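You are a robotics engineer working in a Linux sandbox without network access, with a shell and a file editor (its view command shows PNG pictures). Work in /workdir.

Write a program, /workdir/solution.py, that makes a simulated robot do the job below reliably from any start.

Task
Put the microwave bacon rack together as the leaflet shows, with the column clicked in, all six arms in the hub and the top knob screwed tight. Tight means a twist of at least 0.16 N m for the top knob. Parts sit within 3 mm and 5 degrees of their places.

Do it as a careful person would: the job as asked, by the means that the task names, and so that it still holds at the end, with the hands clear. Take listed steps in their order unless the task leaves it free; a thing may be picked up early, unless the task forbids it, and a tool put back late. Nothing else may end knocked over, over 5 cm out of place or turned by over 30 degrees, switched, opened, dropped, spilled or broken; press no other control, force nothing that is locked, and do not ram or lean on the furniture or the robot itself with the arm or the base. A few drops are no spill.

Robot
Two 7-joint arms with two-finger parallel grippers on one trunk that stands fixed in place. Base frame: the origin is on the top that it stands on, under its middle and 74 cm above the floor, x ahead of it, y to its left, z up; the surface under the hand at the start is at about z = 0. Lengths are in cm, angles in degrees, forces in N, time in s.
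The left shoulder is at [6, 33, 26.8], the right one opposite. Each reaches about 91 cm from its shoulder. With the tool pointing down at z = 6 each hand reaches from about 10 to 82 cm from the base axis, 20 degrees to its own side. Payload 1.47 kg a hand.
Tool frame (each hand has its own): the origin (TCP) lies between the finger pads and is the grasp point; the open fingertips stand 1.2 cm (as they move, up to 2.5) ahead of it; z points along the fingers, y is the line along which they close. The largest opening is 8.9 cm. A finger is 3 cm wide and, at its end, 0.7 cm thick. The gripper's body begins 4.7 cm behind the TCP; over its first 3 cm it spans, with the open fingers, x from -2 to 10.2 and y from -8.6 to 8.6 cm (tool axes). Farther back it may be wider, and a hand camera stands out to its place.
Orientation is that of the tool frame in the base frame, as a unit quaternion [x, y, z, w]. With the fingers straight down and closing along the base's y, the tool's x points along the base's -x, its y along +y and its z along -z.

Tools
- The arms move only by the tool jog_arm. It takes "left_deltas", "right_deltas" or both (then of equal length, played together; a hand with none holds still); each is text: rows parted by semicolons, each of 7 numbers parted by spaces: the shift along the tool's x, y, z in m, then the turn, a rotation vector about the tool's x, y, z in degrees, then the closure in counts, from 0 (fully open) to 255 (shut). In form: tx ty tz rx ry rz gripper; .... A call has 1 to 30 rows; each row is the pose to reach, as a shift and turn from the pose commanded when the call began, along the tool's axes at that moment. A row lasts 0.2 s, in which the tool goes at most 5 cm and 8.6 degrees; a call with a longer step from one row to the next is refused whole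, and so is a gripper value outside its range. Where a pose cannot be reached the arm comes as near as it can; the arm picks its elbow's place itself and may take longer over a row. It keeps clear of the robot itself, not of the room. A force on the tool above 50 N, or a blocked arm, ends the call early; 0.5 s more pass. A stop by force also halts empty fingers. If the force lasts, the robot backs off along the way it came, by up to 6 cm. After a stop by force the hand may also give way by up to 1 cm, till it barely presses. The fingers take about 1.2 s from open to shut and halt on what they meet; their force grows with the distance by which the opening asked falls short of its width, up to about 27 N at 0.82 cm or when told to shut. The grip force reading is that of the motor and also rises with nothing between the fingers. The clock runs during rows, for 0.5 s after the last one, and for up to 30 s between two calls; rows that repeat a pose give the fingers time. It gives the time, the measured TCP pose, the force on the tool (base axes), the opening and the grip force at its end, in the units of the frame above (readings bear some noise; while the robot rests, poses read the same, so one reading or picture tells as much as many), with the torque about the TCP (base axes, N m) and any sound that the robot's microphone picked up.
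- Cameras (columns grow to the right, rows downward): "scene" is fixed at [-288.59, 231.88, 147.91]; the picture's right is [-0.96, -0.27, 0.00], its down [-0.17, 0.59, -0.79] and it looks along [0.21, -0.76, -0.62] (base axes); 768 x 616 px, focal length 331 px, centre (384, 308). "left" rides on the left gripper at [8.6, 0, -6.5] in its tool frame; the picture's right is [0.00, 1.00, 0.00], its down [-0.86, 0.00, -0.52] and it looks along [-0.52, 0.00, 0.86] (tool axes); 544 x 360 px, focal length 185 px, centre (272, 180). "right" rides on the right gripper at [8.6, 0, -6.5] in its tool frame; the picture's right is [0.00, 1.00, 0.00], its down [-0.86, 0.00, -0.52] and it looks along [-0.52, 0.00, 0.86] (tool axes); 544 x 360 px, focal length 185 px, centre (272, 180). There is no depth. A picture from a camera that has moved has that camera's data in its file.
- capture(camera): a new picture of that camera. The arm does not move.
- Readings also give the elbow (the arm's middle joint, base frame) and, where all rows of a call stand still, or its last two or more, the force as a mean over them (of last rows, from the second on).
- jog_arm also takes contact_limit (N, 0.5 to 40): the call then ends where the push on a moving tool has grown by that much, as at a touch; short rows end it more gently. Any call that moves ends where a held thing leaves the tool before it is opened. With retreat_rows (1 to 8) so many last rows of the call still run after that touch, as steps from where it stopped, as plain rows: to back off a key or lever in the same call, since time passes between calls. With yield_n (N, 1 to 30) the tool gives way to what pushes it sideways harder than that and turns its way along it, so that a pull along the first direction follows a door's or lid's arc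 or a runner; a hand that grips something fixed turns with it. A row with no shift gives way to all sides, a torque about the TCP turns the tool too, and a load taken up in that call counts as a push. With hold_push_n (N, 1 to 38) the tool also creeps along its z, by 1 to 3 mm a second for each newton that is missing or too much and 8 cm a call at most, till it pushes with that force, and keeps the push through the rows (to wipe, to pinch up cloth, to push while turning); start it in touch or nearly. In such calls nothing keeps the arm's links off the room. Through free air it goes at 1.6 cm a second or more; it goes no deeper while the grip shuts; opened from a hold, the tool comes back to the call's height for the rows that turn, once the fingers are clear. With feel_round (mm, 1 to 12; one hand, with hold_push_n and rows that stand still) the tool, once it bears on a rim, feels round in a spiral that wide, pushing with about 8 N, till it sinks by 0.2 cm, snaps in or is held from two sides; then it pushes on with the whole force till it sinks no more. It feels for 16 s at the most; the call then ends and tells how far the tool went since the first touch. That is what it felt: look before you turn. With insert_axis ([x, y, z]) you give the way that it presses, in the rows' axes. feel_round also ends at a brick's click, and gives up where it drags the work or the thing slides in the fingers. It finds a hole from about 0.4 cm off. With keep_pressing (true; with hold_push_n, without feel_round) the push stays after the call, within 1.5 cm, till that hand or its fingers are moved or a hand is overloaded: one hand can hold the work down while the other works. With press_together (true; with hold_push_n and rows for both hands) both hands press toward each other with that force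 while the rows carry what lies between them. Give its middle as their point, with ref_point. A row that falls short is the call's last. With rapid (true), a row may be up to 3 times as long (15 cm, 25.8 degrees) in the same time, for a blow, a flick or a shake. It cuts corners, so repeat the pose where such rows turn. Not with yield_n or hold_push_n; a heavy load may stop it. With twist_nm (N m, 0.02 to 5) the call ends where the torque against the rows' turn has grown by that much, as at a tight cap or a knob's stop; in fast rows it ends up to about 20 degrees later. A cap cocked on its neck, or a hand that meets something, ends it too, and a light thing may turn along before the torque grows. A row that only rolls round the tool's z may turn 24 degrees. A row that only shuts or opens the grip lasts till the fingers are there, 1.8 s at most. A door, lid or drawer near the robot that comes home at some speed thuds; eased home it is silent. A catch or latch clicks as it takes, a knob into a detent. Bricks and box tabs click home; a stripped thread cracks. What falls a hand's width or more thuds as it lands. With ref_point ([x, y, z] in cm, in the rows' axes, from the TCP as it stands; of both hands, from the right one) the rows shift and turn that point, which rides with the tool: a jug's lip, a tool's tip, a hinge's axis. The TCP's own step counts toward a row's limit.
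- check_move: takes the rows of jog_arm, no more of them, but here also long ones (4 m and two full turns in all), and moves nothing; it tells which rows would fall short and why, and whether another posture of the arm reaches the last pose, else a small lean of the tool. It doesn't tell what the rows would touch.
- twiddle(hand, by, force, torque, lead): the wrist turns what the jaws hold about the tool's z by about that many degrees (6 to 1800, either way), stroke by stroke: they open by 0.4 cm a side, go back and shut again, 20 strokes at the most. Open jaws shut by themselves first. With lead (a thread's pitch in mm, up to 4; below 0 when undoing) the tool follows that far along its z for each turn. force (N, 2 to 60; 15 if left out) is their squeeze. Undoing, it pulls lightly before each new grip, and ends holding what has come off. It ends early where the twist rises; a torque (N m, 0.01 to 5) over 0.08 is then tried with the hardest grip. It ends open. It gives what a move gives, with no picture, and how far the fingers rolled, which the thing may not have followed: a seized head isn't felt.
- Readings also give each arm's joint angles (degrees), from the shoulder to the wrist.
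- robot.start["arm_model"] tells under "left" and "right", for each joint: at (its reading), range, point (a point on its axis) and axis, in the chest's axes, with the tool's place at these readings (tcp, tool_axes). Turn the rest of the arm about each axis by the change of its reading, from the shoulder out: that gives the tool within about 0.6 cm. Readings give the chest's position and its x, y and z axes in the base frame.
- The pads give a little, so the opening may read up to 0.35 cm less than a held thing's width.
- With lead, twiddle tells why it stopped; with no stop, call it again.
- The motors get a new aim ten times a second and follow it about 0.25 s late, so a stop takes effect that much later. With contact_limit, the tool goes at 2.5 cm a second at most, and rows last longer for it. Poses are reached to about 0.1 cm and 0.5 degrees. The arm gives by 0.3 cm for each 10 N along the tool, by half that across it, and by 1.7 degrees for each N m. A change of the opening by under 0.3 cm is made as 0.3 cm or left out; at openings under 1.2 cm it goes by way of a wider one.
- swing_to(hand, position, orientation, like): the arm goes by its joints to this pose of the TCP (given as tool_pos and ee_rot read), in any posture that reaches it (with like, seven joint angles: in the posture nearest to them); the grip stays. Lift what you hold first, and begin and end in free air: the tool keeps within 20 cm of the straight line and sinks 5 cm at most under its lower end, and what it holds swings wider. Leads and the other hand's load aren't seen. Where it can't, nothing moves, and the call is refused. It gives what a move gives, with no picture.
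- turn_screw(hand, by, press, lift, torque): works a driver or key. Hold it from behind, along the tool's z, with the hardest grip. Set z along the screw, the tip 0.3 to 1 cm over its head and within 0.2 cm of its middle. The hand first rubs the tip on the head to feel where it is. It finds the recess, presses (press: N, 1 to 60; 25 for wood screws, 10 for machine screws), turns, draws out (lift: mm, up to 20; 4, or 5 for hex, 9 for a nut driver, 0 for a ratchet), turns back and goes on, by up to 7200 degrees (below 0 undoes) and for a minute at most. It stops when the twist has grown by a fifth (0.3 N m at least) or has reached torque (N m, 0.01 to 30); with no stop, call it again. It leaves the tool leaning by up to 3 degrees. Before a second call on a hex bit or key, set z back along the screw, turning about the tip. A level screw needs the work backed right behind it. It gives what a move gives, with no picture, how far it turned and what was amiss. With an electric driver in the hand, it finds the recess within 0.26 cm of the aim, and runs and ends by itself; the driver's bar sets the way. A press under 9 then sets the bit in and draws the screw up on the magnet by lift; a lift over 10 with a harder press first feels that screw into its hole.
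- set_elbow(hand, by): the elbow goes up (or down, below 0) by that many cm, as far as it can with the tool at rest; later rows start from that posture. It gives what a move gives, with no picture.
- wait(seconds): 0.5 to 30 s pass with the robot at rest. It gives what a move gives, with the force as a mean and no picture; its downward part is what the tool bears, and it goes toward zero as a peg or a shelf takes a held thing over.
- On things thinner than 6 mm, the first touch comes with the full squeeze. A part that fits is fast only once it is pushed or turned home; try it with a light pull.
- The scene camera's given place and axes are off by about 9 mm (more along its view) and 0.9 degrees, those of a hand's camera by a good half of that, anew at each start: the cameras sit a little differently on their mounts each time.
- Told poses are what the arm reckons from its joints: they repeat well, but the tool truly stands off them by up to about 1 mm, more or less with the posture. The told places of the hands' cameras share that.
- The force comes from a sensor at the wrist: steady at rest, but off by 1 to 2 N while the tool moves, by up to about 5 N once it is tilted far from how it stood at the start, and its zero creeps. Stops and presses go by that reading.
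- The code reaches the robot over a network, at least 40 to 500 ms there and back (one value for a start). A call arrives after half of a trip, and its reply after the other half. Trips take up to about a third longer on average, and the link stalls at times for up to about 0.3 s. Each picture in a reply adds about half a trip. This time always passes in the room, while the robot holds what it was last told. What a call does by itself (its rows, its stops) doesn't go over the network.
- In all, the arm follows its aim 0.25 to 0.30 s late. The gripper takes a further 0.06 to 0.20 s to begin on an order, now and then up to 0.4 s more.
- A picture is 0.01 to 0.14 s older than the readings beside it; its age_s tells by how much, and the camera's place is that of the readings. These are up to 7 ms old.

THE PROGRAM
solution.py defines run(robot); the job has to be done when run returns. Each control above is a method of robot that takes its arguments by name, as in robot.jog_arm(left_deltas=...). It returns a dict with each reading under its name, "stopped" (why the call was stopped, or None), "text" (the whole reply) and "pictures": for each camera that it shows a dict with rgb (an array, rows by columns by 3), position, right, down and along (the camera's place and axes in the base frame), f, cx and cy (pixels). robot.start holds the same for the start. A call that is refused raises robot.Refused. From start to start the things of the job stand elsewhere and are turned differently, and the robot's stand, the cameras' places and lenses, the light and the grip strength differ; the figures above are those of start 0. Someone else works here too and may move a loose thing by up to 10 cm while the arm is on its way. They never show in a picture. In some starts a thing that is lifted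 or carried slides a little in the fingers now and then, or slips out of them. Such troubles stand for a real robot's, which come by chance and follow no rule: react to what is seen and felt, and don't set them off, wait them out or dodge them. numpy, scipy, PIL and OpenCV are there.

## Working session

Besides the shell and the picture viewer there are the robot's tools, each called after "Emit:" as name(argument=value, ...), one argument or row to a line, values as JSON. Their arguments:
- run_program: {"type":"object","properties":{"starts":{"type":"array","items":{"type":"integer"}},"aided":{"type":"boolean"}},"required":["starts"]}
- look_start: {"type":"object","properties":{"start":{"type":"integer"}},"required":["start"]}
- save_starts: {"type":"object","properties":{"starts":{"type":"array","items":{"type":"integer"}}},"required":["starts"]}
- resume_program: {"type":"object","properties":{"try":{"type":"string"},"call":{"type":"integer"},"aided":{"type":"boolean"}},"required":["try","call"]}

Start 0 reads:
clock: 0.0
left_tool_pos: [43.08, 16.93, 25.8]
left_ee_rot: [-0.001, 1.0, 0.0, 0.0]
left_contact_force: [0.0, 0.0, 0.0]
left_ft_torque: [0.0, 0.0, 0.0]
left_width: 8.88
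left_gripper_force: 0.0
left_joint angles: [72.8, -19.5, -44.0, 125.8, -14.4, 69.1, -144.2]
left_elbow: [7.58, 40.0, 55.69]
right_tool_pos: [37.49, -11.18, 30.35]
right_ee_rot: [-0.001, 1.0, 0.0, 0.0]
right_contact_force: [0.0, 0.0, 0.0]
right_ft_torque: [0.0, 0.0, 0.0]
right_width: 8.88
right_gripper_force: 0.0
right_joint angles: [46.7, -19.1, -10.3, 123.4, -3.4, 75.4, -142.3]
right_elbow: [3.49, -37.11, 56.19]
chest position: [0.02, -0.0, 26.79]
chest axes: [[1.0, 0.0004, 0.0], [-0.0004, 1.0, 0.0], [0.0, 0.0, 1.0]]
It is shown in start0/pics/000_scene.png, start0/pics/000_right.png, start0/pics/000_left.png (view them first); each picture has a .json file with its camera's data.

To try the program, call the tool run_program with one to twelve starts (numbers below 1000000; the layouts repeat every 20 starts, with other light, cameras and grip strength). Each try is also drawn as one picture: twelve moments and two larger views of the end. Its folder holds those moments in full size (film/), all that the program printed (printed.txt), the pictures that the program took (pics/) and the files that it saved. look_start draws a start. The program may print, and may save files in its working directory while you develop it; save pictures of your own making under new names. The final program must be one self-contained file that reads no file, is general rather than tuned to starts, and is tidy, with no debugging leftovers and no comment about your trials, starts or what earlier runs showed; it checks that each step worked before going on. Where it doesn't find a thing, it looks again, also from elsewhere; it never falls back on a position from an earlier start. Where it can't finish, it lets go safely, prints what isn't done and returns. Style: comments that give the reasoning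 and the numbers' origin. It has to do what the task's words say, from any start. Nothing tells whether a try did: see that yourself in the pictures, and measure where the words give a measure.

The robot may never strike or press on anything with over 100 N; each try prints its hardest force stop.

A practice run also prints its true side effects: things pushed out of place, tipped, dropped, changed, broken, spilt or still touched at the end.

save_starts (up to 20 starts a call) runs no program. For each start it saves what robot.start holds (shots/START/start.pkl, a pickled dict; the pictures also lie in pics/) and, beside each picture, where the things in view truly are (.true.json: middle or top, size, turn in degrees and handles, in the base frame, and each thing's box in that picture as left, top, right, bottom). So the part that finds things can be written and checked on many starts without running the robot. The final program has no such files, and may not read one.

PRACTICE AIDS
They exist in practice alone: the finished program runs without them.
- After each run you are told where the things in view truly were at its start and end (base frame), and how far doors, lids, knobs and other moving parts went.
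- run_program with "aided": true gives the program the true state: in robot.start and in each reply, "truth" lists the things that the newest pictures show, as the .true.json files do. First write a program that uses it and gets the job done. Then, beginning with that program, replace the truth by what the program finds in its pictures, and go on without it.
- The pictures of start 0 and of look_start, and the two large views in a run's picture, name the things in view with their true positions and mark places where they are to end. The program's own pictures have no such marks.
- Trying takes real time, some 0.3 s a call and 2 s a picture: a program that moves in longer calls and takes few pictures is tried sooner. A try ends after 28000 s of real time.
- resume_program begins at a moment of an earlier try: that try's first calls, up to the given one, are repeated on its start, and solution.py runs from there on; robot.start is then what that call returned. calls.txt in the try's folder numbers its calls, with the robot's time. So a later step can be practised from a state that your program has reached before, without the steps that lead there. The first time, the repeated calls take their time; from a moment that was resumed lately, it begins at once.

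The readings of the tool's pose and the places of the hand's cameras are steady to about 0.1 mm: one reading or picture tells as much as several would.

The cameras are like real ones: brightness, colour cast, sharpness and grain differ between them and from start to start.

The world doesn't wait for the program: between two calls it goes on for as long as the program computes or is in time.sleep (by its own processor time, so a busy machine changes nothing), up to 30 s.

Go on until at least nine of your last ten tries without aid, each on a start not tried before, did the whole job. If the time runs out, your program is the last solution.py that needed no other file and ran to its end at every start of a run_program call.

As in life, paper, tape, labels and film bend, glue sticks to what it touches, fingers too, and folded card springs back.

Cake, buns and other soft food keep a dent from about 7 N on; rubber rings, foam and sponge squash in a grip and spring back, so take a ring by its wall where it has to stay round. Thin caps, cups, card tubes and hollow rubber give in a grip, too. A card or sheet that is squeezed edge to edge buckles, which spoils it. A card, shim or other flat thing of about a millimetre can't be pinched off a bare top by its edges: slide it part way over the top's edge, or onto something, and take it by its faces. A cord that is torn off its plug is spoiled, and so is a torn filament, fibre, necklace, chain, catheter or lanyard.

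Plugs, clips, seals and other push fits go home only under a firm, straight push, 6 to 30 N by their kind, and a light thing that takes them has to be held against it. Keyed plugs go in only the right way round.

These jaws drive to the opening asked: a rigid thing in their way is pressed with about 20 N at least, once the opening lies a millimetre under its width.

```bash
cd /workdir; ls -laR . | head -50; cat start0/pics/*.json; nproc; free -g; python3 -c "import cv2, scipy, numpy; print(cv2.__version__, scipy.__version__, numpy.__version__)"; python3 --version
```

```text
.:
total 16
drwxr-xr-x  4 agent agent 4096 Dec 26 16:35 .
drwxr-xr-x 22 root  root  4096 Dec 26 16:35 ..
drwxr-xr-x  2 agent agent 4096 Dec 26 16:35 pics
drwxr-xr-x  3 agent agent 4096 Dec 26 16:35 start0

./pics:
total 8
drwxr-xr-x 2 agent agent 4096 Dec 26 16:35 .
drwxr-xr-x 4 agent agent 4096 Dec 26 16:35 ..

./start0:
total 12
drwxr-xr-x 3 agent agent 4096 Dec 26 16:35 .
drwxr-xr-x 4 agent agent 4096 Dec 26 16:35 ..
drwxr-xr-x 2 agent agent 4096 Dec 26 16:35 pics

./start0/pics:
total 1308
drwxr-xr-x 2 agent agent   4096 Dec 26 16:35 .
drwxr-xr-x 3 agent agent   4096 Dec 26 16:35 ..
-rw-r--r-- 1 agent agent    192 Jan  1  1970 000_left.json
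-rw-r--r-- 1 agent agent 327416 Jan  1  1970 000_left.png
-rw-r--r-- 1 agent agent    192 Jan  1  1970 000_right.json
-rw-r--r-- 1 agent agent 272935 Jan  1  1970 000_right.png
-rw-r--r-- 1 agent agent    199 Jan  1  1970 000_scene.json
-rw-r--r-- 1 agent agent 713610 Jan  1  1970 000_scene.png
{"position": [34.44, 16.97, 32.21], "right": [-0.0024, 1.0, 0.0017], "down": [0.8558, 0.0012, 0.5172], "along": [0.5172, 0.0026, -0.8558], "f": 184.7, "cx": 272.0, "cy": 180.0, "age_s": 0.098}{"position": [28.87, -11.17, 36.8], "right": [-0.0032, 1.0, 0.0014], "down": [0.8556, 0.0021, 0.5178], "along": [0.5178, 0.0029, -0.8556], "f": 184.7, "cx": 272.0, "cy": 180.0, "age_s": 0.107}{"position": [-288.59, 231.88, 147.91], "right": [-0.9631, -0.2693, 0.0], "down": [-0.1657, 0.5928, -0.7881], "along": [0.2122, -0.759, -0.6155], "f": 331.1, "cx": 384.0, "cy": 308.0, "age_s": 0.109}2
               total        used        free      shared  buff/cache   available
Mem:               3           0           3           0           0           3
Swap:              0           0           0
4.12.0 1.16.1 2.3.5
Python 3.13.15
```

View /workdir/start0/pics/000_scene.png

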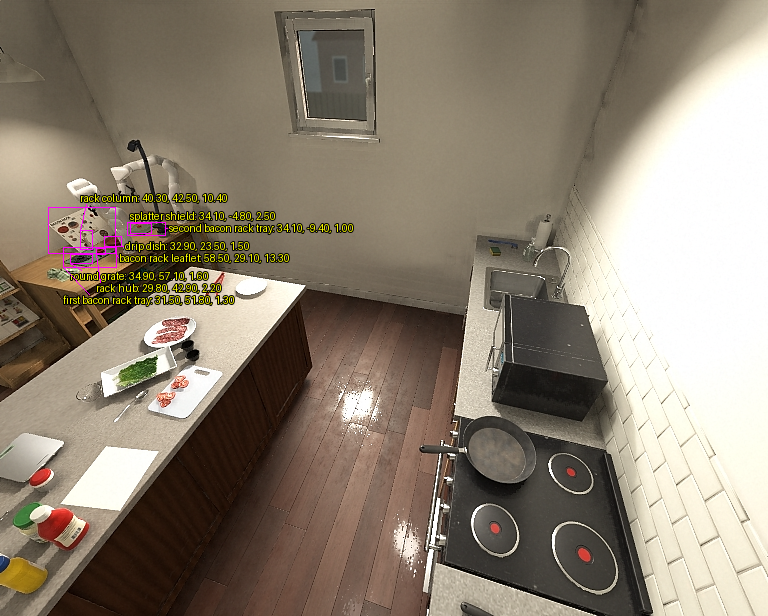

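View /workdir/start0/pics/000_right.png

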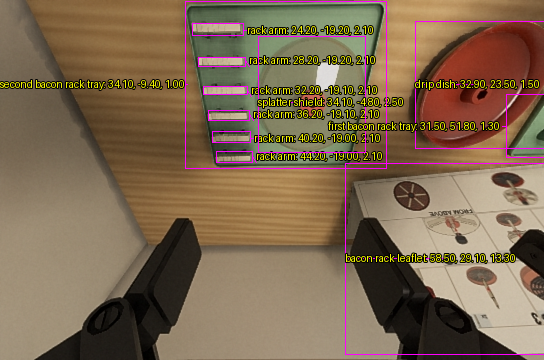

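View /workdir/start0/pics/000_left.png

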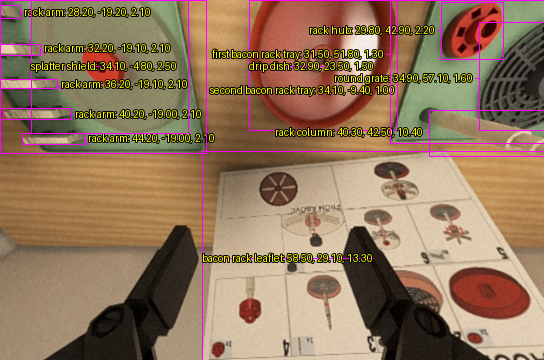

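Emit:
save_starts(
  starts=[0,1,2,3,4,5,6,7,8,9,10,11,12,13,14,15,16,17,18,19],
)

```text
shots/0: start.pkl, pics/000_scene.true.json, pics/000_right.true.json, pics/000_left.true.json
shots/1: start.pkl, pics/000_scene.true.json, pics/000_right.true.json, pics/000_left.true.json
shots/2: start.pkl, pics/000_scene.true.json, pics/000_right.true.json, pics/000_left.true.json
shots/3: start.pkl, pics/000_scene.true.json, pics/000_right.true.json, pics/000_left.true.json
shots/4: start.pkl, pics/000_scene.true.json, pics/000_right.true.json, pics/000_left.true.json
shots/5: start.pkl, pics/000_scene.true.json, pics/000_right.true.json, pics/000_left.true.json
shots/6: start.pkl, pics/000_scene.true.json, pics/000_right.true.json, pics/000_left.true.json
shots/7: start.pkl, pics/000_scene.true.json, pics/000_right.true.json, pics/000_left.true.json
shots/8: start.pkl, pics/000_scene.true.json, pics/000_right.true.json, pics/000_left.true.json
shots/9: start.pkl, pics/000_scene.true.json, pics/000_right.true.json, pics/000_left.true.json
shots/10: start.pkl, pics/000_scene.true.json, pics/000_right.true.json, pics/000_left.true.json
shots/11: start.pkl, pics/000_scene.true.json, pics/000_right.true.json, pics/000_left.true.json
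shots/12: start.pkl, pics/000_scene.true.json, pics/000_right.true.json, pics/000_left.true.json
shots/13: start.pkl, pics/000_scene.true.json, pics/000_right.true.json, pics/000_left.true.json
shots/14: start.pkl, pics/000_scene.true.json, pics/000_right.true.json, pics/000_left.true.json
shots/15: start.pkl, pics/000_scene.true.json, pics/000_right.true.json, pics/000_left.true.json
shots/16: start.pkl, pics/000_scene.true.json, pics/000_right.true.json, pics/000_left.true.json
shots/17: start.pkl, pics/000_scene.true.json, pics/000_right.true.json, pics/000_left.true.json
shots/18: start.pkl, pics/000_scene.true.json, pics/000_right.true.json, pics/000_left.true.json
shots/19: start.pkl, pics/000_scene.true.json, pics/000_right.true.json, pics/000_left.true.json
```

```bash
cd /workdir; ls shots/0/pics; cat shots/0/pics/*.true.json; python3 -c "
import pickle
s=pickle.load(open('shots/0/start.pkl','rb'))
for k,v in s.items():
    if k=='pictures':
        for c,p in v.items(): print(c,{a:(b if a!='rgb' else b.shape) for a,b in p.items()})
    else: print(k,':',v)
"
```

```text
000_left.json
000_left.png
000_left.true.json
000_right.json
000_right.png
000_right.true.json
000_scene.json
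000_scene.png
000_scene.true.json
{"time_s": 0.0, "things": [{"name": "drip dish", "centre": [32.9, 23.5, 1.5], "size": [19.0, 19.0, 3.0], "yaw": 82.0, "tilt": 0, "foot_top_z": [0.0, 3.0], "box": [249, 0, 397, 130]}, {"name": "round grate", "centre": [34.9, 57.1, 1.6], "size": [15.8, 15.8, 2.4], "yaw": -88.0, "tilt": 0, "foot_top_z": [0.4, 2.9], "box": [479, 22, 544, 130]}, {"name": "rack hub", "centre": [29.8, 42.9, 2.2], "size": [5.5, 5.6, 3.5], "yaw": -88.0, "tilt": 0, "foot_top_z": [0.4, 3.9], "box": [441, 2, 503, 59]}, {"name": "rack arm", "centre": [44.2, -19.0, 2.1], "size": [6.6, 1.0, 3.4], "yaw": -89.0, "tilt": 0, "foot_top_z": [0.4, 3.8], "box": [22, 133, 84, 144]}, {"name": "rack arm", "centre": [40.2, -19.0, 2.1], "size": [6.6, 1.0, 3.4], "yaw": -89.0, "tilt": 0, "foot_top_z": [0.4, 3.8], "box": [3, 108, 71, 119]}, {"name": "rack arm", "centre": [36.2, -19.1, 2.1], "size": [6.6, 1.0, 3.4], "yaw": -89.0, "tilt": 0, "foot_top_z": [0.4, 3.8], "box": [0, 79, 57, 88]}, {"name": "rack arm", "centre": [32.2, -19.1, 2.1], "size": [6.6, 1.0, 3.4], "yaw": -89.0, "tilt": 0, "foot_top_z": [0.4, 3.8], "box": [0, 44, 40, 55]}, {"name": "rack arm", "centre": [28.2, -19.2, 2.1], "size": [6.6, 1.0, 3.4], "yaw": -89.0, "tilt": 0, "foot_top_z": [0.4, 3.8], "box": [0, 5, 20, 18]}, {"name": "rack arm", "centre": [24.2, -19.2, 2.1], "size": [6.6, 1.0, 3.4], "yaw": -89.0, "tilt": 0, "foot_top_z": [0.4, 3.8]}, {"name": "splatter shield", "centre": [34.1, -4.8, 2.5], "size": [18.4, 18.4, 4.2], "yaw": -89.0, "tilt": 0, "foot_top_z": [0.4, 4.6], "box": [31, 0, 188, 133]}, {"name": "rack column", "centre": [40.3, 42.5, 10.4], "size": [2.2, 2.2, 19.9], "yaw": -88.0, "tilt": 0, "foot_top_z": [0.4, 20.3], "box": [429, 110, 544, 156]}, {"name": "bacon rack leaflet", "centre": [58.5, 29.1, 13.3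], "size": [42.0, 19.3, 26.5], "yaw": -83.0, "tilt": 0, "foot_top_z": [0.0, 26.5], "box": [202, 151, 544, 360]}, {"name": "second bacon rack tray", "centre": [34.1, -9.4, 1.0], "size": [29.0, 26.0, 2.0], "yaw": -89.0, "tilt": 0, "foot_top_z": [0.0, 2.0], "box": [0, 0, 206, 153]}, {"name": "first bacon rack tray", "centre": [31.5, 51.8, 1.3], "size": [29.0, 26.0, 2.5], "yaw": -88.0, "tilt": 0, "foot_top_z": [0.0, 2.6], "box": [390, 0, 544, 143]}]}{"time_s": 0.0, "things": [{"name": "drip dish", "centre": [32.9, 23.5, 1.5], "size": [19.0, 19.0, 3.0], "yaw": 82.0, "tilt": 0, "foot_top_z": [0.0, 3.0], "box": [415, 21, 544, 148]}, {"name": "round grate", "centre": [34.9, 57.1, 1.6], "size": [15.8, 15.8, 2.4], "yaw": -88.0, "tilt": 0, "foot_top_z": [0.4, 2.9]}, {"name": "rack hub", "centre": [29.8, 42.9, 2.2], "size": [5.5, 5.6, 3.5], "yaw": -88.0, "tilt": 0, "foot_top_z": [0.4, 3.9]}, {"name": "rack arm", "centre": [44.2, -19.0, 2.1], "size": [6.6, 1.0, 3.4], "yaw": -89.0, "tilt": 0, "foot_top_z": [0.4, 3.8], "box": [216, 151, 252, 162]}, {"name": "rack arm", "centre": [40.2, -19.0, 2.1], "size": [6.6, 1.0, 3.4], "yaw": -89.0, "tilt": 0, "foot_top_z": [0.4, 3.8], "box": [212, 131, 250, 142]}, {"name": "rack arm", "centre": [36.2, -19.1, 2.1], "size": [6.6, 1.0, 3.4], "yaw": -89.0, "tilt": 0, "foot_top_z": [0.4, 3.8], "box": [208, 110, 249, 120]}, {"name": "rack arm", "centre": [32.2, -19.1, 2.1], "size": [6.6, 1.0, 3.4], "yaw": -89.0, "tilt": 0, "foot_top_z": [0.4, 3.8], "box": [203, 86, 247, 94]}, {"name": "rack arm", "centre": [28.2, -19.2, 2.1], "size": [6.6, 1.0, 3.4], "yaw": -89.0, "tilt": 0, "foot_top_z": [0.4, 3.8], "box": [198, 57, 245, 66]}, {"name": "rack arm", "centre": [24.2, -19.2, 2.1], "size": [6.6, 1.0, 3.4], "yaw": -89.0, "tilt": 0, "foot_top_z": [0.4, 3.8],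 "box": [192, 23, 243, 35]}, {"name": "splatter shield", "centre": [34.1, -4.8, 2.5], "size": [18.4, 18.4, 4.2], "yaw": -89.0, "tilt": 0, "foot_top_z": [0.4, 4.6], "box": [258, 36, 365, 152]}, {"name": "rack column", "centre": [40.3, 42.5, 10.4], "size": [2.2, 2.2, 19.9], "yaw": -88.0, "tilt": 0, "foot_top_z": [0.4, 20.3]}, {"name": "bacon rack leaflet", "centre": [58.5, 29.1, 13.3], "size": [42.0, 19.3, 26.5], "yaw": -83.0, "tilt": 0, "foot_top_z": [0.0, 26.5], "box": [345, 163, 544, 354]}, {"name": "second bacon rack tray", "centre": [34.1, -9.4, 1.0], "size": [29.0, 26.0, 2.0], "yaw": -89.0, "tilt": 0, "foot_top_z": [0.0, 2.0], "box": [185, 1, 386, 168]}, {"name": "first bacon rack tray", "centre": [31.5, 51.8, 1.3], "size": [29.0, 26.0, 2.5], "yaw": -88.0, "tilt": 0, "foot_top_z": [0.0, 2.6], "box": [506, 94, 544, 157]}]}{"time_s": 0.0, "things": [{"name": "drip dish", "centre": [32.9, 23.5, 1.5], "size": [19.0, 19.0, 3.0], "yaw": 82.0, "tilt": 0, "foot_top_z": [0.0, 3.0], "box": [104, 236, 121, 246]}, {"name": "round grate", "centre": [34.9, 57.1, 1.6], "size": [15.8, 15.8, 2.4], "yaw": -88.0, "tilt": 0, "foot_top_z": [0.4, 2.9], "box": [70, 254, 92, 263]}, {"name": "rack hub", "centre": [29.8, 42.9, 2.2], "size": [5.5, 5.6, 3.5], "yaw": -88.0, "tilt": 0, "foot_top_z": [0.4, 3.9], "box": [96, 248, 105, 254]}, {"name": "rack arm", "centre": [44.2, -19.0, 2.1], "size": [6.6, 1.0, 3.4], "yaw": -89.0, "tilt": 0, "foot_top_z": [0.4, 3.8]}, {"name": "rack arm", "centre": [40.2, -19.0, 2.1], "size": [6.6, 1.0, 3.4], "yaw": -89.0, "tilt": 0, "foot_top_z": [0.4, 3.8]}, {"name": "rack arm", "centre": [36.2, -19.1, 2.1], "size": [6.6, 1.0, 3.4], "yaw": -89.0, "tilt": 0, "foot_top_z": [0.4, 3.8]}, {"name": "rack arm", "centre": [32.2, -19.1, 2.1], "size": [6.6, 1.0, 3.4], "yaw":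 -89.0, "tilt": 0, "foot_top_z": [0.4, 3.8]}, {"name": "rack arm", "centre": [28.2, -19.2, 2.1], "size": [6.6, 1.0, 3.4], "yaw": -89.0, "tilt": 0, "foot_top_z": [0.4, 3.8]}, {"name": "rack arm", "centre": [24.2, -19.2, 2.1], "size": [6.6, 1.0, 3.4], "yaw": -89.0, "tilt": 0, "foot_top_z": [0.4, 3.8]}, {"name": "splatter shield", "centre": [34.1, -4.8, 2.5], "size": [18.4, 18.4, 4.2], "yaw": -89.0, "tilt": 0, "foot_top_z": [0.4, 4.6], "box": [130, 223, 151, 233]}, {"name": "rack column", "centre": [40.3, 42.5, 10.4], "size": [2.2, 2.2, 19.9], "yaw": -88.0, "tilt": 0, "foot_top_z": [0.4, 20.3], "box": [80, 230, 92, 249]}, {"name": "bacon rack leaflet", "centre": [58.5, 29.1, 13.3], "size": [42.0, 19.3, 26.5], "yaw": -83.0, "tilt": 0, "foot_top_z": [0.0, 26.5], "box": [48, 207, 115, 253]}, {"name": "second bacon rack tray", "centre": [34.1, -9.4, 1.0], "size": [29.0, 26.0, 2.0], "yaw": -89.0, "tilt": 0, "foot_top_z": [0.0, 2.0], "box": [127, 222, 165, 235]}, {"name": "first bacon rack tray", "centre": [31.5, 51.8, 1.3], "size": [29.0, 26.0, 2.5], "yaw": -88.0, "tilt": 0, "foot_top_z": [0.0, 2.6], "box": [63, 247, 116, 267]}]}stopped : None
text : clock: 0.0
left_tool_pos: [43.08, 16.93, 25.8]
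left_ee_rot: [-0.001, 1.0, 0.0, 0.0]
left_contact_force: [0.0, 0.0, 0.0]
left_ft_torque: [0.0, 0.0, 0.0]
left_width: 8.88
left_gripper_force: 0.0
left_joint angles: [72.8, -19.5, -44.0, 125.8, -14.4, 69.1, -144.2]
left_elbow: [7.58, 40.0, 55.69]
right_tool_pos: [37.49, -11.18, 30.35]
right_ee_rot: [-0.001, 1.0, 0.0, 0.0]
right_contact_force: [0.0, 0.0, 0.0]
right_ft_torque: [0.0, 0.0, 0.0]
right_width: 8.88
right_gripper_force: 0.0
right_joint angles: [46.7, -19.1, -10.3, 123.4, -3.4, 75.4, -142.3]
right_elbow: [3.49, -37.11, 56.19]
chest position: [0.02, -0.0, 26.79]
chest axes: [[1.0, 0.0004, 0.0], [-0.0004, 1.0, 0.0], [0.0, 0.0, 1.0]]
clock : 0.0
left_tool_pos : [43.08, 16.93, 25.8]
left_ee_rot : [-0.001, 1.0, 0.0, 0.0]
left_contact_force : [0.0, 0.0, 0.0]
left_ft_torque : [0.0, 0.0, 0.0]
left_width : 8.88
left_gripper_force : 0.0
left_joint angles : [72.8, -19.5, -44.0, 125.8, -14.4, 69.1, -144.2]
left_elbow : [7.58, 40.0, 55.69]
right_tool_pos : [37.49, -11.18, 30.35]
right_ee_rot : [-0.001, 1.0, 0.0, 0.0]
right_contact_force : [0.0, 0.0, 0.0]
right_ft_torque : [0.0, 0.0, 0.0]
right_width : 8.88
right_gripper_force : 0.0
right_joint angles : [46.7, -19.1, -10.3, 123.4, -3.4, 75.4, -142.3]
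right_elbow : [3.49, -37.11, 56.19]
chest position : [0.02, -0.0, 26.79]
chest axes : [[1.0, 0.0004, 0.0], [-0.0004, 1.0, 0.0], [0.0, 0.0, 1.0]]
scene {'position': array([-288.59,  231.88,  147.91]), 'right': array([-0.9631, -0.2693,  0.    ]), 'down': array([-0.1657,  0.5928, -0.7881]), 'along': array([ 0.2122, -0.759 , -0.6155]), 'f': 331.1, 'cx': 384.0, 'cy': 308.0, 'age_s': 0.109, 'rgb': (616, 768, 3)}
right {'position': array([ 28.87, -11.17,  36.8 ]), 'right': array([-0.0032,  1.    ,  0.0014]), 'down': array([0.8556, 0.0021, 0.5178]), 'along': array([ 0.5178,  0.0029, -0.8556]), 'f': 184.7, 'cx': 272.0, 'cy': 180.0, 'age_s': 0.107, 'rgb': (360, 544, 3)}
left {'position': array([34.44, 16.97, 32.21]), 'right': array([-0.0024,  1.    ,  0.0017]), 'down': array([0.8558, 0.0012, 0.5172]), 'along': array([ 0.5172,  0.0026, -0.8558]), 'f': 184.7, 'cx': 272.0, 'cy': 180.0, 'age_s': 0.098, 'rgb': (360, 544, 3)}
arm_model : {'left': {'at': [72.81, -19.48, -44.0, 125.8, -14.37, 69.14, -144.22], 'range': [[-175.0, 175.0], [-116.0, 118.0], [-175.0, 175.0], [-3.0, 181.0], [-175.0, 175.0], [-95.0, 178.0], [-175.0, 175.0]], 'point': [[6.0, 33.0, 0.0], [6.0, 33.0, 0.0], [3.11, 42.34, 27.63], [7.65, 40.01, 28.89], [36.92, 21.33, 23.68], [36.92, 21.33, 23.68], [43.09, 16.9, 13.97]], 'axis': [[0.0, 0.0, -1.0], [0.9553, 0.2955, 0.0], [0.0986, -0.3186, -0.9427], [0.4936, 0.8382, -0.2317], [-0.7585, 0.5453, 0.3568], [0.5837, 0.8119, 0.0001], [0.0006, -0.0006, 1.0]], 'slides': [False, False, False, False, False, False, False], 'tcp': [43.08, 16.91, -1.01], 'tool_axes': [[-1.0, -0.0011, 0.0006], [-0.0011, 1.0, 0.0006], [-0.0006, 0.0006, -1.0]]}, 'right': {'at': [46.71, -19.06, -10.29, 123.38, -3.43, 75.41, -142.27], 'range': [[-175.0, 175.0], [-116.0, 118.0], [-175.0, 175.0], [-3.0, 181.0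], [-175.0, 175.0], [-95.0, 178.0], [-175.0, 175.0]], 'point': [[6.0, -33.0, 0.0], [6.0, -33.0, 0.0], [-0.56, -39.96, 27.7], [3.47, -37.05, 29.38], [31.47, -15.89, 28.25], [31.47, -15.89, 28.25], [37.47, -11.22, 18.55]], 'axis': [[0.0, 0.0, 1.0], [-0.7279, 0.6857, 0.0], [-0.2239, -0.2377, 0.9452], [-0.6005, 0.7975, 0.0583], [0.7642, 0.5938, -0.2517], [-0.6135, 0.7897, 0.0005], [-0.0001, 0.0006, -1.0]], 'slides': [False, False, False, False, False, False, False], 'tcp': [37.47, -11.21, 3.57], 'tool_axes': [[-1.0, -0.002, 0.0001], [-0.002, 1.0, 0.0006], [-0.0001, 0.0006, -1.0]]}}
```

```bash
cd /workdir; mkdir -p dev; cat > dev/lay.py <<'E'
import json,pickle,glob
import numpy as np
from PIL import Image
for s in range(20):
    th={}
    for c in ['scene','left','right']:
        t=json.load(open(f'shots/{s}/pics/000_{c}.true.json'))['things']
        for k in t:
            th.setdefault(k['name'],[])
            if k['centre'] not in [q['centre'] for q in th[k['name']]]: th[k['name']].append(k)
    st=pickle.load(open(f'shots/{s}/start.pkl','rb'))
    print('==',s,st['left_tool_pos'],st['right_tool_pos'],st['chest position'],st['pictures']['left']['f'],st['pictures']['right']['f'],st['pictures']['scene']['position'])
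    for n,l in th.items():
        print('  ',n,[(k['centre'],k['yaw']) for k in (l if len(l)<2 else [l[0],l[-1]])],len(l),l[0]['size'])
E
python3 dev/lay.py
python3 - <<'E'
from PIL import Image
for g in range(4):
    W=Image.new('RGB',(544*3,360*4))
    W=Image.new('RGB',(544*2,360*5))
    for i in range(5):
        s=g*5+i
        W.paste(Image.open(f'/workdir/shots/{s}/pics/000_left.png').rotate(180),(0,360*i))
        W.paste(Image.open(f'/workdir/shots/{s}/pics/000_right.png').rotate(180),(544,360*i))
    W.save(f'/workdir/dev/m{g}.png')
E
```

```text
== 0 [43.08, 16.93, 25.8] [37.49, -11.18, 30.35] [0.02, -0.0, 26.79] 184.7 184.7 [-288.59  231.88  147.91]
   drip dish [([32.9, 23.5, 1.5], 82.0)] 1 [19.0, 19.0, 3.0]
   round grate [([34.9, 57.1, 1.6], -88.0)] 1 [15.8, 15.8, 2.4]
   rack hub [([29.8, 42.9, 2.2], -88.0)] 1 [5.5, 5.6, 3.5]
   rack arm [([44.2, -19.0, 2.1], -89.0), ([24.2, -19.2, 2.1], -89.0)] 6 [6.6, 1.0, 3.4]
   splatter shield [([34.1, -4.8, 2.5], -89.0)] 1 [18.4, 18.4, 4.2]
   rack column [([40.3, 42.5, 10.4], -88.0)] 1 [2.2, 2.2, 19.9]
   bacon rack leaflet [([58.5, 29.1, 13.3], -83.0)] 1 [42.0, 19.3, 26.5]
   second bacon rack tray [([34.1, -9.4, 1.0], -89.0)] 1 [29.0, 26.0, 2.0]
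   first bacon rack tray [([31.5, 51.8, 1.3], -88.0)] 1 [29.0, 26.0, 2.5]
== 1 [44.55, 12.67, 29.05] [43.38, -16.23, 24.55] [0.02, 0.01, 26.81] 184.7 184.7 [-320.56  313.21  142.05]
   drip dish [([33.2, 19.9, 1.5], -81.0)] 1 [19.0, 19.0, 3.0]
   round grate [([31.1, 53.7, 1.7], -90.0)] 1 [15.8, 15.8, 2.4]
   rack hub [([25.5, 39.7, 2.2], -90.0)] 1 [5.5, 5.6, 3.5]
   rack arm [([36.7, -18.5, 2.1], -81.0), ([28.8, -19.8, 2.1], -81.0)] 3 [6.6, 1.0, 3.4]
   splatter shield [([24.5, -6.0, 2.5], -81.0)] 1 [18.4, 18.4, 4.2]
   rack column [([36.0, 39.0, 10.4], -90.0)] 1 [2.2, 2.2, 19.9]
   bacon rack leaflet [([56.4, 31.5, 13.3], -90.0)] 1 [42.0, 19.3, 26.5]
   second bacon rack tray [([25.3, -10.6, 1.0], -81.0)] 1 [29.0, 26.0, 2.0]
== 2 [43.63, 15.48, 28.94] [40.85, -21.79, 32.72] [0.01, 0.01, 26.79] 184.7 184.7 [-285.77  290.81  121.71]
   drip dish [([36.5, 19.9, 1.5], 0.0)] 1 [19.0, 19.0, 3.0]
   round grate [([36.1, 53.7, 1.7], -90.0)] 1 [15.8, 15.8, 2.4]
   rack hub [([30.5, 39.7, 2.2], -90.0)] 1 [5.5, 5.6, 3.5]
   rack arm [([42.9, -18.8, 2.1], -94.0), ([27.0, -17.7, 2.1], -94.0)] 5 [6.6, 1.0, 3.4]
   splatter shield [([33.9, -3.8, 2.5], -94.0)] 1 [18.4, 18.4, 4.2]
   rack column [([41.0, 39.0, 10.4], -90.0)] 1 [2.2, 2.2, 19.9]
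   bacon rack leaflet [([60.9, 20.7, 13.3], -89.0)] 1 [42.0, 19.3, 26.5]
   second bacon rack tray [([33.6, -8.4, 1.0], -94.0)] 1 [29.0, 26.0, 2.0]
== 3 [41.48, 20.72, 32.32] [40.83, -21.77, 26.22] [-0.01, -0.02, 26.79] 184.7 184.7 [-187.25  272.79  148.53]
   drip dish [([31.5, 20.4, 1.5], -82.0)] 1 [19.0, 19.0, 3.0]
   round grate [([30.5, 53.4, 1.6], -91.0)] 1 [15.8, 15.8, 2.4]
   rack hub [([24.7, 39.5, 2.2], -91.0)] 1 [5.5, 5.6, 3.5]
   rack arm [([38.2, -17.7, 2.1], -82.0), ([26.3, -19.5, 2.1], -82.0)] 4 [6.6, 1.0, 3.4]
   splatter shield [([26.2, -5.0, 2.5], -82.0)] 1 [18.4, 18.4, 4.2]
   rack column [([35.2, 38.6, 10.4], -91.0)] 1 [2.2, 2.2, 19.9]
   bacon rack leaflet [([54.9, 23.5, 13.3], -87.0)] 1 [42.0, 19.3, 26.5]
   second bacon rack tray [([26.9, -9.6, 1.0], -82.0)] 1 [29.0, 26.0, 2.0]
   first bacon rack tray [([26.8, 48.3, 1.3], -91.0)] 1 [29.0, 26.0, 2.5]
== 4 [42.33, 18.54, 26.19] [42.51, -18.22, 26.65] [-0.02, 0.03, 26.81] 184.7 184.7 [-299.75  288.21  116.29]
   drip dish [([26.5, 24.6, 1.5], 104.0)] 1 [19.0, 19.0, 3.0]
   round grate [([36.1, 58.7, 1.7], -90.0)] 1 [15.8, 15.8, 2.4]
   rack hub [([30.5, 44.7, 2.2], -90.0)] 1 [5.5, 5.6, 3.5]
   rack arm [([43.1, -16.9, 2.1], -85.0), ([27.1, -18.1, 2.1], -85.0)] 5 [6.6, 1.0, 3.4]
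   splatter shield [([32.0, -3.4, 2.5], -85.0)] 1 [18.4, 18.4, 4.2]
   rack column [([41.0, 44.0, 10.4], -90.0)] 1 [2.2, 2.2, 19.9]
   second bacon rack tray [([32.3, -8.0, 1.0], -85.0)] 1 [29.0, 26.0, 2.0]
   bacon rack leaflet [([61.0, 36.5, 13.3], -92.0)] 1 [42.0, 19.3, 26.5]
   first bacon rack tray [([32.5, 53.5, 1.3], -90.0)] 1 [29.0, 26.0, 2.5]
== 5 [39.55, 24.06, 32.3] [45.9, -5.99, 24.84] [0.0, 0.01, 26.79] 184.7 184.7 [-199.17  294.08  117.71]
   drip dish [([23.9, 24.8, 1.5], -76.0)] 1 [19.0, 19.0, 3.0]
   round grate [([26.1, 58.7, 1.7], -90.0)] 1 [15.8, 15.8, 2.4]
   rack hub [([20.5, 44.7, 2.2], -90.0)] 1 [5.5, 5.6, 3.5]
   rack arm [([33.6, -13.2, 2.1], -85.0), ([21.6, -14.4, 2.1], -85.0)] 4 [6.6, 1.0, 3.4]
   splatter shield [([22.3, 0.1, 2.5], -85.0)] 1 [18.4, 18.4, 4.2]
   rack column [([31.0, 44.0, 10.4], -90.0)] 1 [2.2, 2.2, 19.9]
   bacon rack leaflet [([50.3, 24.9, 13.3], -91.0)] 1 [42.0, 19.3, 26.5]
   second bacon rack tray [([22.7, -4.5, 1.0], -85.0)] 1 [29.0, 26.0, 2.0]
== 6 [36.63, 13.89, 34.18] [42.48, -18.24, 25.54] [0.01, 0.01, 26.79] 184.7 184.7 [-303.85  280.4   127.92]
   drip dish [([36.6, 22.9, 1.5], 170.0)] 1 [19.0, 19.0, 3.0]
   round grate [([36.6, 55.3, 1.6], -91.0)] 1 [15.8, 15.8, 2.4]
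   rack hub [([30.8, 41.4, 2.1], -91.0)] 1 [5.5, 5.6, 3.5]
   rack arm [([40.6, -16.1, 2.1], -82.0), ([20.8, -19.0, 2.1], -82.0)] 6 [6.6, 1.0, 3.4]
   splatter shield [([28.6, -3.4, 2.5], -82.0)] 1 [18.4, 18.4, 4.2]
   rack column [([41.3, 40.5, 10.4], -91.0)] 1 [2.2, 2.2, 19.9]
   top knob [([23.7, 48.3, 1.8], -91.0)] 1 [3.2, 3.2, 2.8]
   second bacon rack tray [([29.3, -7.9, 1.0], -82.0)] 1 [29.0, 26.0, 2.0]
   bacon rack leaflet [([60.9, 30.4, 13.3], -91.0)] 1 [42.0, 19.3, 26.5]
== 7 [46.76, 27.56, 28.82] [43.35, -16.11, 27.64] [0.01, 0.01, 26.81] 184.7 184.7 [-288.75  265.55   73.67]
   drip dish [([36.2, 22.7, 1.5], -176.0)] 1 [19.0, 19.0, 3.0]
   round grate [([34.6, 56.1, 1.6], -83.0)] 1 [15.8, 15.8, 2.4]
   rack hub [([30.7, 41.5, 2.1], -83.0)] 1 [5.5, 5.6, 3.5]
   rack arm [([40.2, -18.1, 2.1], -103.0), ([28.5, -15.4, 2.1], -103.0)] 4 [6.6, 1.0, 3.4]
   splatter shield [([33.7, -1.9, 2.5], -103.0)] 1 [18.4, 18.4, 4.2]
   rack column [([41.2, 42.1, 10.4], -83.0)] 1 [2.2, 2.2, 19.9]
   bacon rack leaflet [([60.0, 24.9, 13.3], -90.0)] 1 [42.0, 19.3, 26.5]
   second bacon rack tray [([32.6, -6.4, 1.0], -103.0)] 1 [29.0, 26.0, 2.0]
   first bacon rack tray [([31.6, 50.5, 1.3], -83.0)] 1 [29.0, 26.0, 2.5]
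== 8 [42.32, 18.78, 26.51] [42.94, -17.26, 30.07] [-0.0, -0.0, 26.8] 184.7 184.7 [-206.49  327.62   98.4 ]
   drip dish [([30.0, 22.7, 1.5], -90.0)] 1 [19.0, 19.0, 3.0]
   round grate [([31.1, 53.7, 1.7], -90.0)] 1 [15.8, 15.8, 2.4]
   rack hub [([25.5, 39.7, 2.2], -90.0)] 1 [5.5, 5.6, 3.5]
   rack arm [([38.7, -20.4, 2.1], -82.0), ([26.8, -22.0, 2.1], -82.0)] 4 [6.6, 1.0, 3.4]
   splatter shield [([26.9, -7.5, 2.5], -82.0)] 1 [18.4, 18.4, 4.2]
   rack column [([36.0, 39.0, 10.4], -90.0)] 1 [2.2, 2.2, 19.9]
   bacon rack leaflet [([56.0, 23.2, 13.3], -92.0)] 1 [42.0, 19.3, 26.5]
   second bacon rack tray [([27.5, -12.1, 1.0], -82.0)] 1 [29.0, 26.0, 2.0]
   first bacon rack tray [([27.5, 48.5, 1.3], -90.0)] 1 [29.0, 26.0, 2.5]
== 9 [42.73, 17.76, 26.46] [40.23, -22.87, 29.76] [0.0, -0.0, 26.8] 184.7 184.7 [-196.51  293.67   95.38]
   drip dish [([28.2, 19.2, 1.5], 0.0)] 1 [19.0, 19.0, 3.0]
   round grate [([30.3, 52.0, 1.6], -91.0)] 1 [15.8, 15.8, 2.4]
   rack hub [([24.4, 38.1, 2.2], -91.0)] 1 [5.5, 5.6, 3.5]
   rack arm [([38.2, -20.9, 2.1], -94.0), ([26.2, -20.2, 2.1], -94.0)] 4 [6.6, 1.0, 3.4]
   splatter shield [([29.1, -6.0, 2.5], -94.0)] 1 [18.4, 18.4, 4.2]
   rack column [([34.9, 37.2, 10.4], -91.0)] 1 [2.2, 2.2, 19.9]
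   bacon rack leaflet [([55.3, 22.2, 13.3], -86.0)] 1 [42.0, 19.3, 26.5]
   second bacon rack tray [([28.8, -10.6, 1.0], -94.0)] 1 [29.0, 26.0, 2.0]
   first bacon rack tray [([26.6, 46.8, 1.3], -91.0)] 1 [29.0, 26.0, 2.5]
== 10 [37.13, 12.43, 34.19] [34.45, -18.63, 34.43] [0.01, 0.0, 26.8] 184.7 184.7 [-203.63  323.74  114.32]
   drip dish [([23.6, 21.2, 1.5], -8.0)] 1 [19.0, 19.0, 3.0]
   round grate [([31.1, 53.7, 1.7], -90.0)] 1 [15.8, 15.8, 2.4]
   rack hub [([25.5, 39.7, 2.2], -90.0)] 1 [5.5, 5.6, 3.5]
   rack arm [([36.5, -20.5, 2.1], -96.0), ([16.6, -18.3, 2.1], -96.0)] 6 [6.6, 1.0, 3.4]
   splatter shield [([28.1, -5.2, 2.5], -96.0)] 1 [18.4, 18.4, 4.2]
   rack column [([36.0, 39.0, 10.4], -90.0)] 1 [2.2, 2.2, 19.9]
   bacon rack leaflet [([54.6, 20.8, 13.3], -91.0)] 1 [42.0, 19.3, 26.5]
   second bacon rack tray [([27.6, -9.8, 1.0], -96.0)] 1 [29.0, 26.0, 2.0]
== 11 [38.46, 7.18, 33.34] [40.79, -21.85, 26.67] [0.0, 0.01, 26.78] 184.7 184.7 [-150.18  298.07   85.74]
   drip dish [([23.6, 18.5, 1.5], -104.0)] 1 [19.0, 19.0, 3.0]
   round grate [([31.3, 53.3, 1.6], -90.0)] 1 [15.8, 15.8, 2.4]
   rack hub [([25.6, 39.3, 2.2], -90.0)] 1 [5.5, 5.6, 3.5]
   rack arm [([37.0, -23.9, 2.1], -92.0), ([25.0, -23.5, 2.1], -92.0)] 4 [6.6, 1.0, 3.4]
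   splatter shield [([27.5, -9.3, 2.5], -92.0)] 1 [18.4, 18.4, 4.2]
   rack column [([36.1, 38.5, 10.4], -90.0)] 1 [2.2, 2.2, 19.9]
   second bacon rack tray [([27.4, -13.9, 1.0], -92.0)] 1 [29.0, 26.0, 2.0]
   bacon rack leaflet [([54.6, 23.7, 13.3], -89.0)] 1 [42.0, 19.3, 26.5]
== 12 [35.96, 15.53, 33.45] [41.7, -19.99, 30.0] [0.0, 0.01, 26.8] 184.7 184.7 [-227.62  322.73   95.99]
   drip dish [([23.8, 18.9, 1.5], 162.0)] 1 [19.0, 19.0, 3.0]
   round grate [([29.9, 53.1, 1.6], -87.0)] 1 [15.8, 15.8, 2.4]
   rack hub [([25.1, 38.8, 2.2], -87.0)] 1 [5.5, 5.6, 3.5]
   rack arm [([37.5, -19.7, 2.1], -80.0), ([21.8, -22.4, 2.1], -80.0)] 5 [6.6, 1.0, 3.4]
   splatter shield [([25.2, -7.3, 2.5], -80.0)] 1 [18.4, 18.4, 4.2]
   rack column [([35.7, 38.7, 10.4], -87.0)] 1 [2.2, 2.2, 19.9]
   top knob [([17.5, 45.2, 1.8], -87.0)] 1 [3.2, 3.2, 2.8]
   bacon rack leaflet [([53.8, 21.3, 13.3], -91.0)] 1 [42.0, 19.3, 26.5]
   second bacon rack tray [([26.0, -11.9, 1.0], -80.0)] 1 [29.0, 26.0, 2.0]
== 13 [37.16, 12.39, 33.0] [42.8, -17.66, 30.18] [-0.0, 0.01, 26.79] 184.7 184.7 [-205.03  263.61  156.92]
   drip dish [([37.6, 19.6, 1.5], -87.0)] 1 [19.0, 19.0, 3.0]
   round grate [([35.8, 52.6, 1.6], -92.0)] 1 [15.8, 15.8, 2.4]
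   rack hub [([29.8, 38.7, 2.2], -92.0)] 1 [5.5, 5.6, 3.5]
   rack arm [([42.0, -20.7, 2.1], -91.0), ([22.0, -20.4, 2.1], -91.0)] 6 [6.6, 1.0, 3.4]
   splatter shield [([32.2, -6.2, 2.5], -91.0)] 1 [18.4, 18.4, 4.2]
   rack column [([40.3, 37.7, 10.4], -92.0)] 1 [2.2, 2.2, 19.9]
   top knob [([22.8, 45.7, 1.8], -92.0)] 1 [3.2, 3.2, 2.8]
   second bacon rack tray [([32.1, -10.8, 1.0], -91.0)] 1 [29.0, 26.0, 2.0]
   bacon rack leaflet [([60.8, 20.0, 13.3], -87.0)] 1 [42.0, 19.3, 26.5]
== 14 [43.91, 14.63, 25.13] [41.2, -21.17, 28.28] [0.0, -0.01, 26.82] 184.7 184.7 [-307.04  328.89  111.06]
   drip dish [([29.6, 19.3, 1.5], 159.0)] 1 [19.0, 19.0, 3.0]
   round grate [([35.8, 53.3, 1.6], -88.0)] 1 [15.8, 15.8, 2.4]
   rack hub [([30.7, 39.1, 2.2], -88.0)] 1 [5.5, 5.6, 3.5]
   rack arm [([44.2, -21.6, 2.1], -88.0), ([28.2, -22.3, 2.1], -88.0)] 5 [6.6, 1.0, 3.4]
   splatter shield [([33.6, -7.7, 2.5], -88.0)] 1 [18.4, 18.4, 4.2]
   rack column [([41.2, 38.7, 10.4], -88.0)] 1 [2.2, 2.2, 19.9]
   bacon rack leaflet [([58.7, 26.3, 13.3], -85.0)] 1 [42.0, 19.3, 26.5]
   second bacon rack tray [([33.8, -12.3, 1.0], -88.0)] 1 [29.0, 26.0, 2.0]
   first bacon rack tray [([32.4, 48.0, 1.3], -88.0)] 1 [29.0, 26.0, 2.5]
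== 15 [45.9, 5.97, 25.86] [36.99, -27.91, 33.27] [-0.01, -0.01, 26.8] 184.7 184.7 [-8.71  0.92 78.1 ]
   drip dish [([29.0, 9.5, 1.5], -84.0)] 1 [19.0, 19.0, 3.0]
   round grate [([36.1, 43.7, 1.7], -90.0)] 1 [15.8, 15.8, 2.4]
   rack hub [([30.5, 29.7, 2.2], -90.0)] 1 [5.5, 5.6, 3.5]
   rack arm [([43.0, -27.3, 2.1], -80.0), ([23.3, -30.7, 2.1], -80.0)] 6 [6.6, 1.0, 3.4]
   splatter shield [([30.6, -14.9, 2.5], -80.0)] 1 [18.4, 18.4, 4.2]
   rack column [([41.0, 29.0, 10.4], -90.0)] 1 [2.2, 2.2, 19.9]
   top knob [([23.3, 36.5, 1.8], -90.0)] 1 [3.2, 3.2, 2.8]
   bacon rack leaflet [([61.4, 12.9, 13.3], -89.0)] 1 [42.0, 19.3, 26.5]
   second bacon rack tray [([31.4, -19.5, 1.0], -80.0)] 1 [29.0, 26.0, 2.0]
   first bacon rack tray [([32.5, 38.5, 1.3], -90.0)] 1 [29.0, 26.0, 2.5]
== 16 [37.41, 27.19, 31.27] [45.23, -10.05, 25.97] [-0.01, 0.01, 26.81] 184.7 184.7 [-270.25  298.3   131.82]
   drip dish [([26.8, 24.9, 1.5], 157.0)] 1 [19.0, 19.0, 3.0]
   round grate [([36.1, 58.7, 1.7], -90.0)] 1 [15.8, 15.8, 2.4]
   rack hub [([30.5, 44.7, 2.2], -90.0)] 1 [5.5, 5.6, 3.5]
   rack arm [([41.9, -14.2, 2.1], -85.0), ([26.0, -15.5, 2.1], -85.0)] 5 [6.6, 1.0, 3.4]
   splatter shield [([30.7, -0.8, 2.5], -85.0)] 1 [18.4, 18.4, 4.2]
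   rack column [([41.0, 44.0, 10.4], -90.0)] 1 [2.2, 2.2, 19.9]
   top knob [([23.3, 51.5, 1.8], -90.0)] 1 [3.2, 3.2, 2.8]
   second bacon rack tray [([31.1, -5.4, 1.0], -85.0)] 1 [29.0, 26.0, 2.0]
   bacon rack leaflet [([58.8, 29.5, 13.3], -96.0)] 1 [42.0, 19.3, 26.5]
   first bacon rack tray [([32.5, 53.5, 1.3], -90.0)] 1 [29.0, 26.0, 2.5]
== 17 [46.15, 3.22, 25.67] [38.46, -25.78, 34.02] [-0.01, -0.0, 26.8] 184.7 184.7 [-173.2   284.39  116.13]
   drip dish [([22.8, 13.5, 1.5], 78.0)] 1 [19.0, 19.0, 3.0]
   round grate [([30.1, 47.8, 1.6], -86.0)] 1 [15.8, 15.8, 2.4]
   rack hub [([25.5, 33.4, 2.2], -86.0)] 1 [5.5, 5.6, 3.5]
   rack arm [([37.2, -25.4, 2.1], -84.0), ([21.3, -27.1, 2.1], -84.0)] 5 [6.6, 1.0, 3.4]
   splatter shield [([25.8, -12.2, 2.5], -84.0)] 1 [18.4, 18.4, 4.2]
   rack column [([36.1, 33.5, 10.4], -86.0)] 1 [2.2, 2.2, 19.9]
   bacon rack leaflet [([56.1, 14.9, 13.3], -93.0)] 1 [42.0, 19.3, 26.5]
   second bacon rack tray [([26.3, -16.8, 1.0], -84.0)] 1 [29.0, 26.0, 2.0]
== 18 [34.19, 19.08, 33.63] [37.57, -11.11, 30.04] [0.01, -0.01, 26.79] 184.7 184.7 [-325.67  326.75   94.96]
   drip dish [([30.6, 24.5, 1.5], -56.0)] 1 [19.0, 19.0, 3.0]
   round grate [([36.1, 58.7, 1.7], -90.0)] 1 [15.8, 15.8, 2.4]
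   rack hub [([30.5, 44.7, 2.2], -90.0)] 1 [5.5, 5.6, 3.5]
   rack arm [([42.3, -20.0, 2.1], -99.0), ([22.5, -16.8, 2.1], -99.0)] 6 [6.6, 1.0, 3.4]
   splatter shield [([34.7, -4.3, 2.5], -99.0)] 1 [18.4, 18.4, 4.2]
   rack column [([41.0, 44.0, 10.4], -90.0)] 1 [2.2, 2.2, 19.9]
   top knob [([23.3, 51.5, 1.8], -90.0)] 1 [3.2, 3.2, 2.8]
   second bacon rack tray [([33.9, -8.9, 1.0], -99.0)] 1 [29.0, 26.0, 2.0]
   bacon rack leaflet [([58.8, 32.5, 13.3], -89.0)] 1 [42.0, 19.3, 26.5]
== 19 [36.35, 14.53, 31.85] [43.1, -16.87, 28.23] [-0.01, 0.0, 26.81] 184.7 184.7 [-203.1   300.37   60.61]
   drip dish [([22.4, 18.1, 1.5], 79.0)] 1 [19.0, 19.0, 3.0]
   round grate [([31.8, 52.4, 1.6], -94.0)] 1 [15.8, 15.8, 2.4]
   rack hub [([25.3, 38.8, 2.2], -94.0)] 1 [5.5, 5.6, 3.5]
   rack arm [([36.5, -19.7, 2.1], -91.0), ([20.5, -19.5, 2.1], -91.0)] 5 [6.6, 1.0, 3.4]
   splatter shield [([26.6, -5.3, 2.5], -91.0)] 1 [18.4, 18.4, 4.2]
   rack column [([35.7, 37.3, 10.4], -94.0)] 1 [2.2, 2.2, 19.9]
   bacon rack leaflet [([54.7, 19.2, 13.3], -91.0)] 1 [42.0, 19.3, 26.5]
   second bacon rack tray [([26.6, -9.9, 1.0], -91.0)] 1 [29.0, 26.0, 2.0]
```

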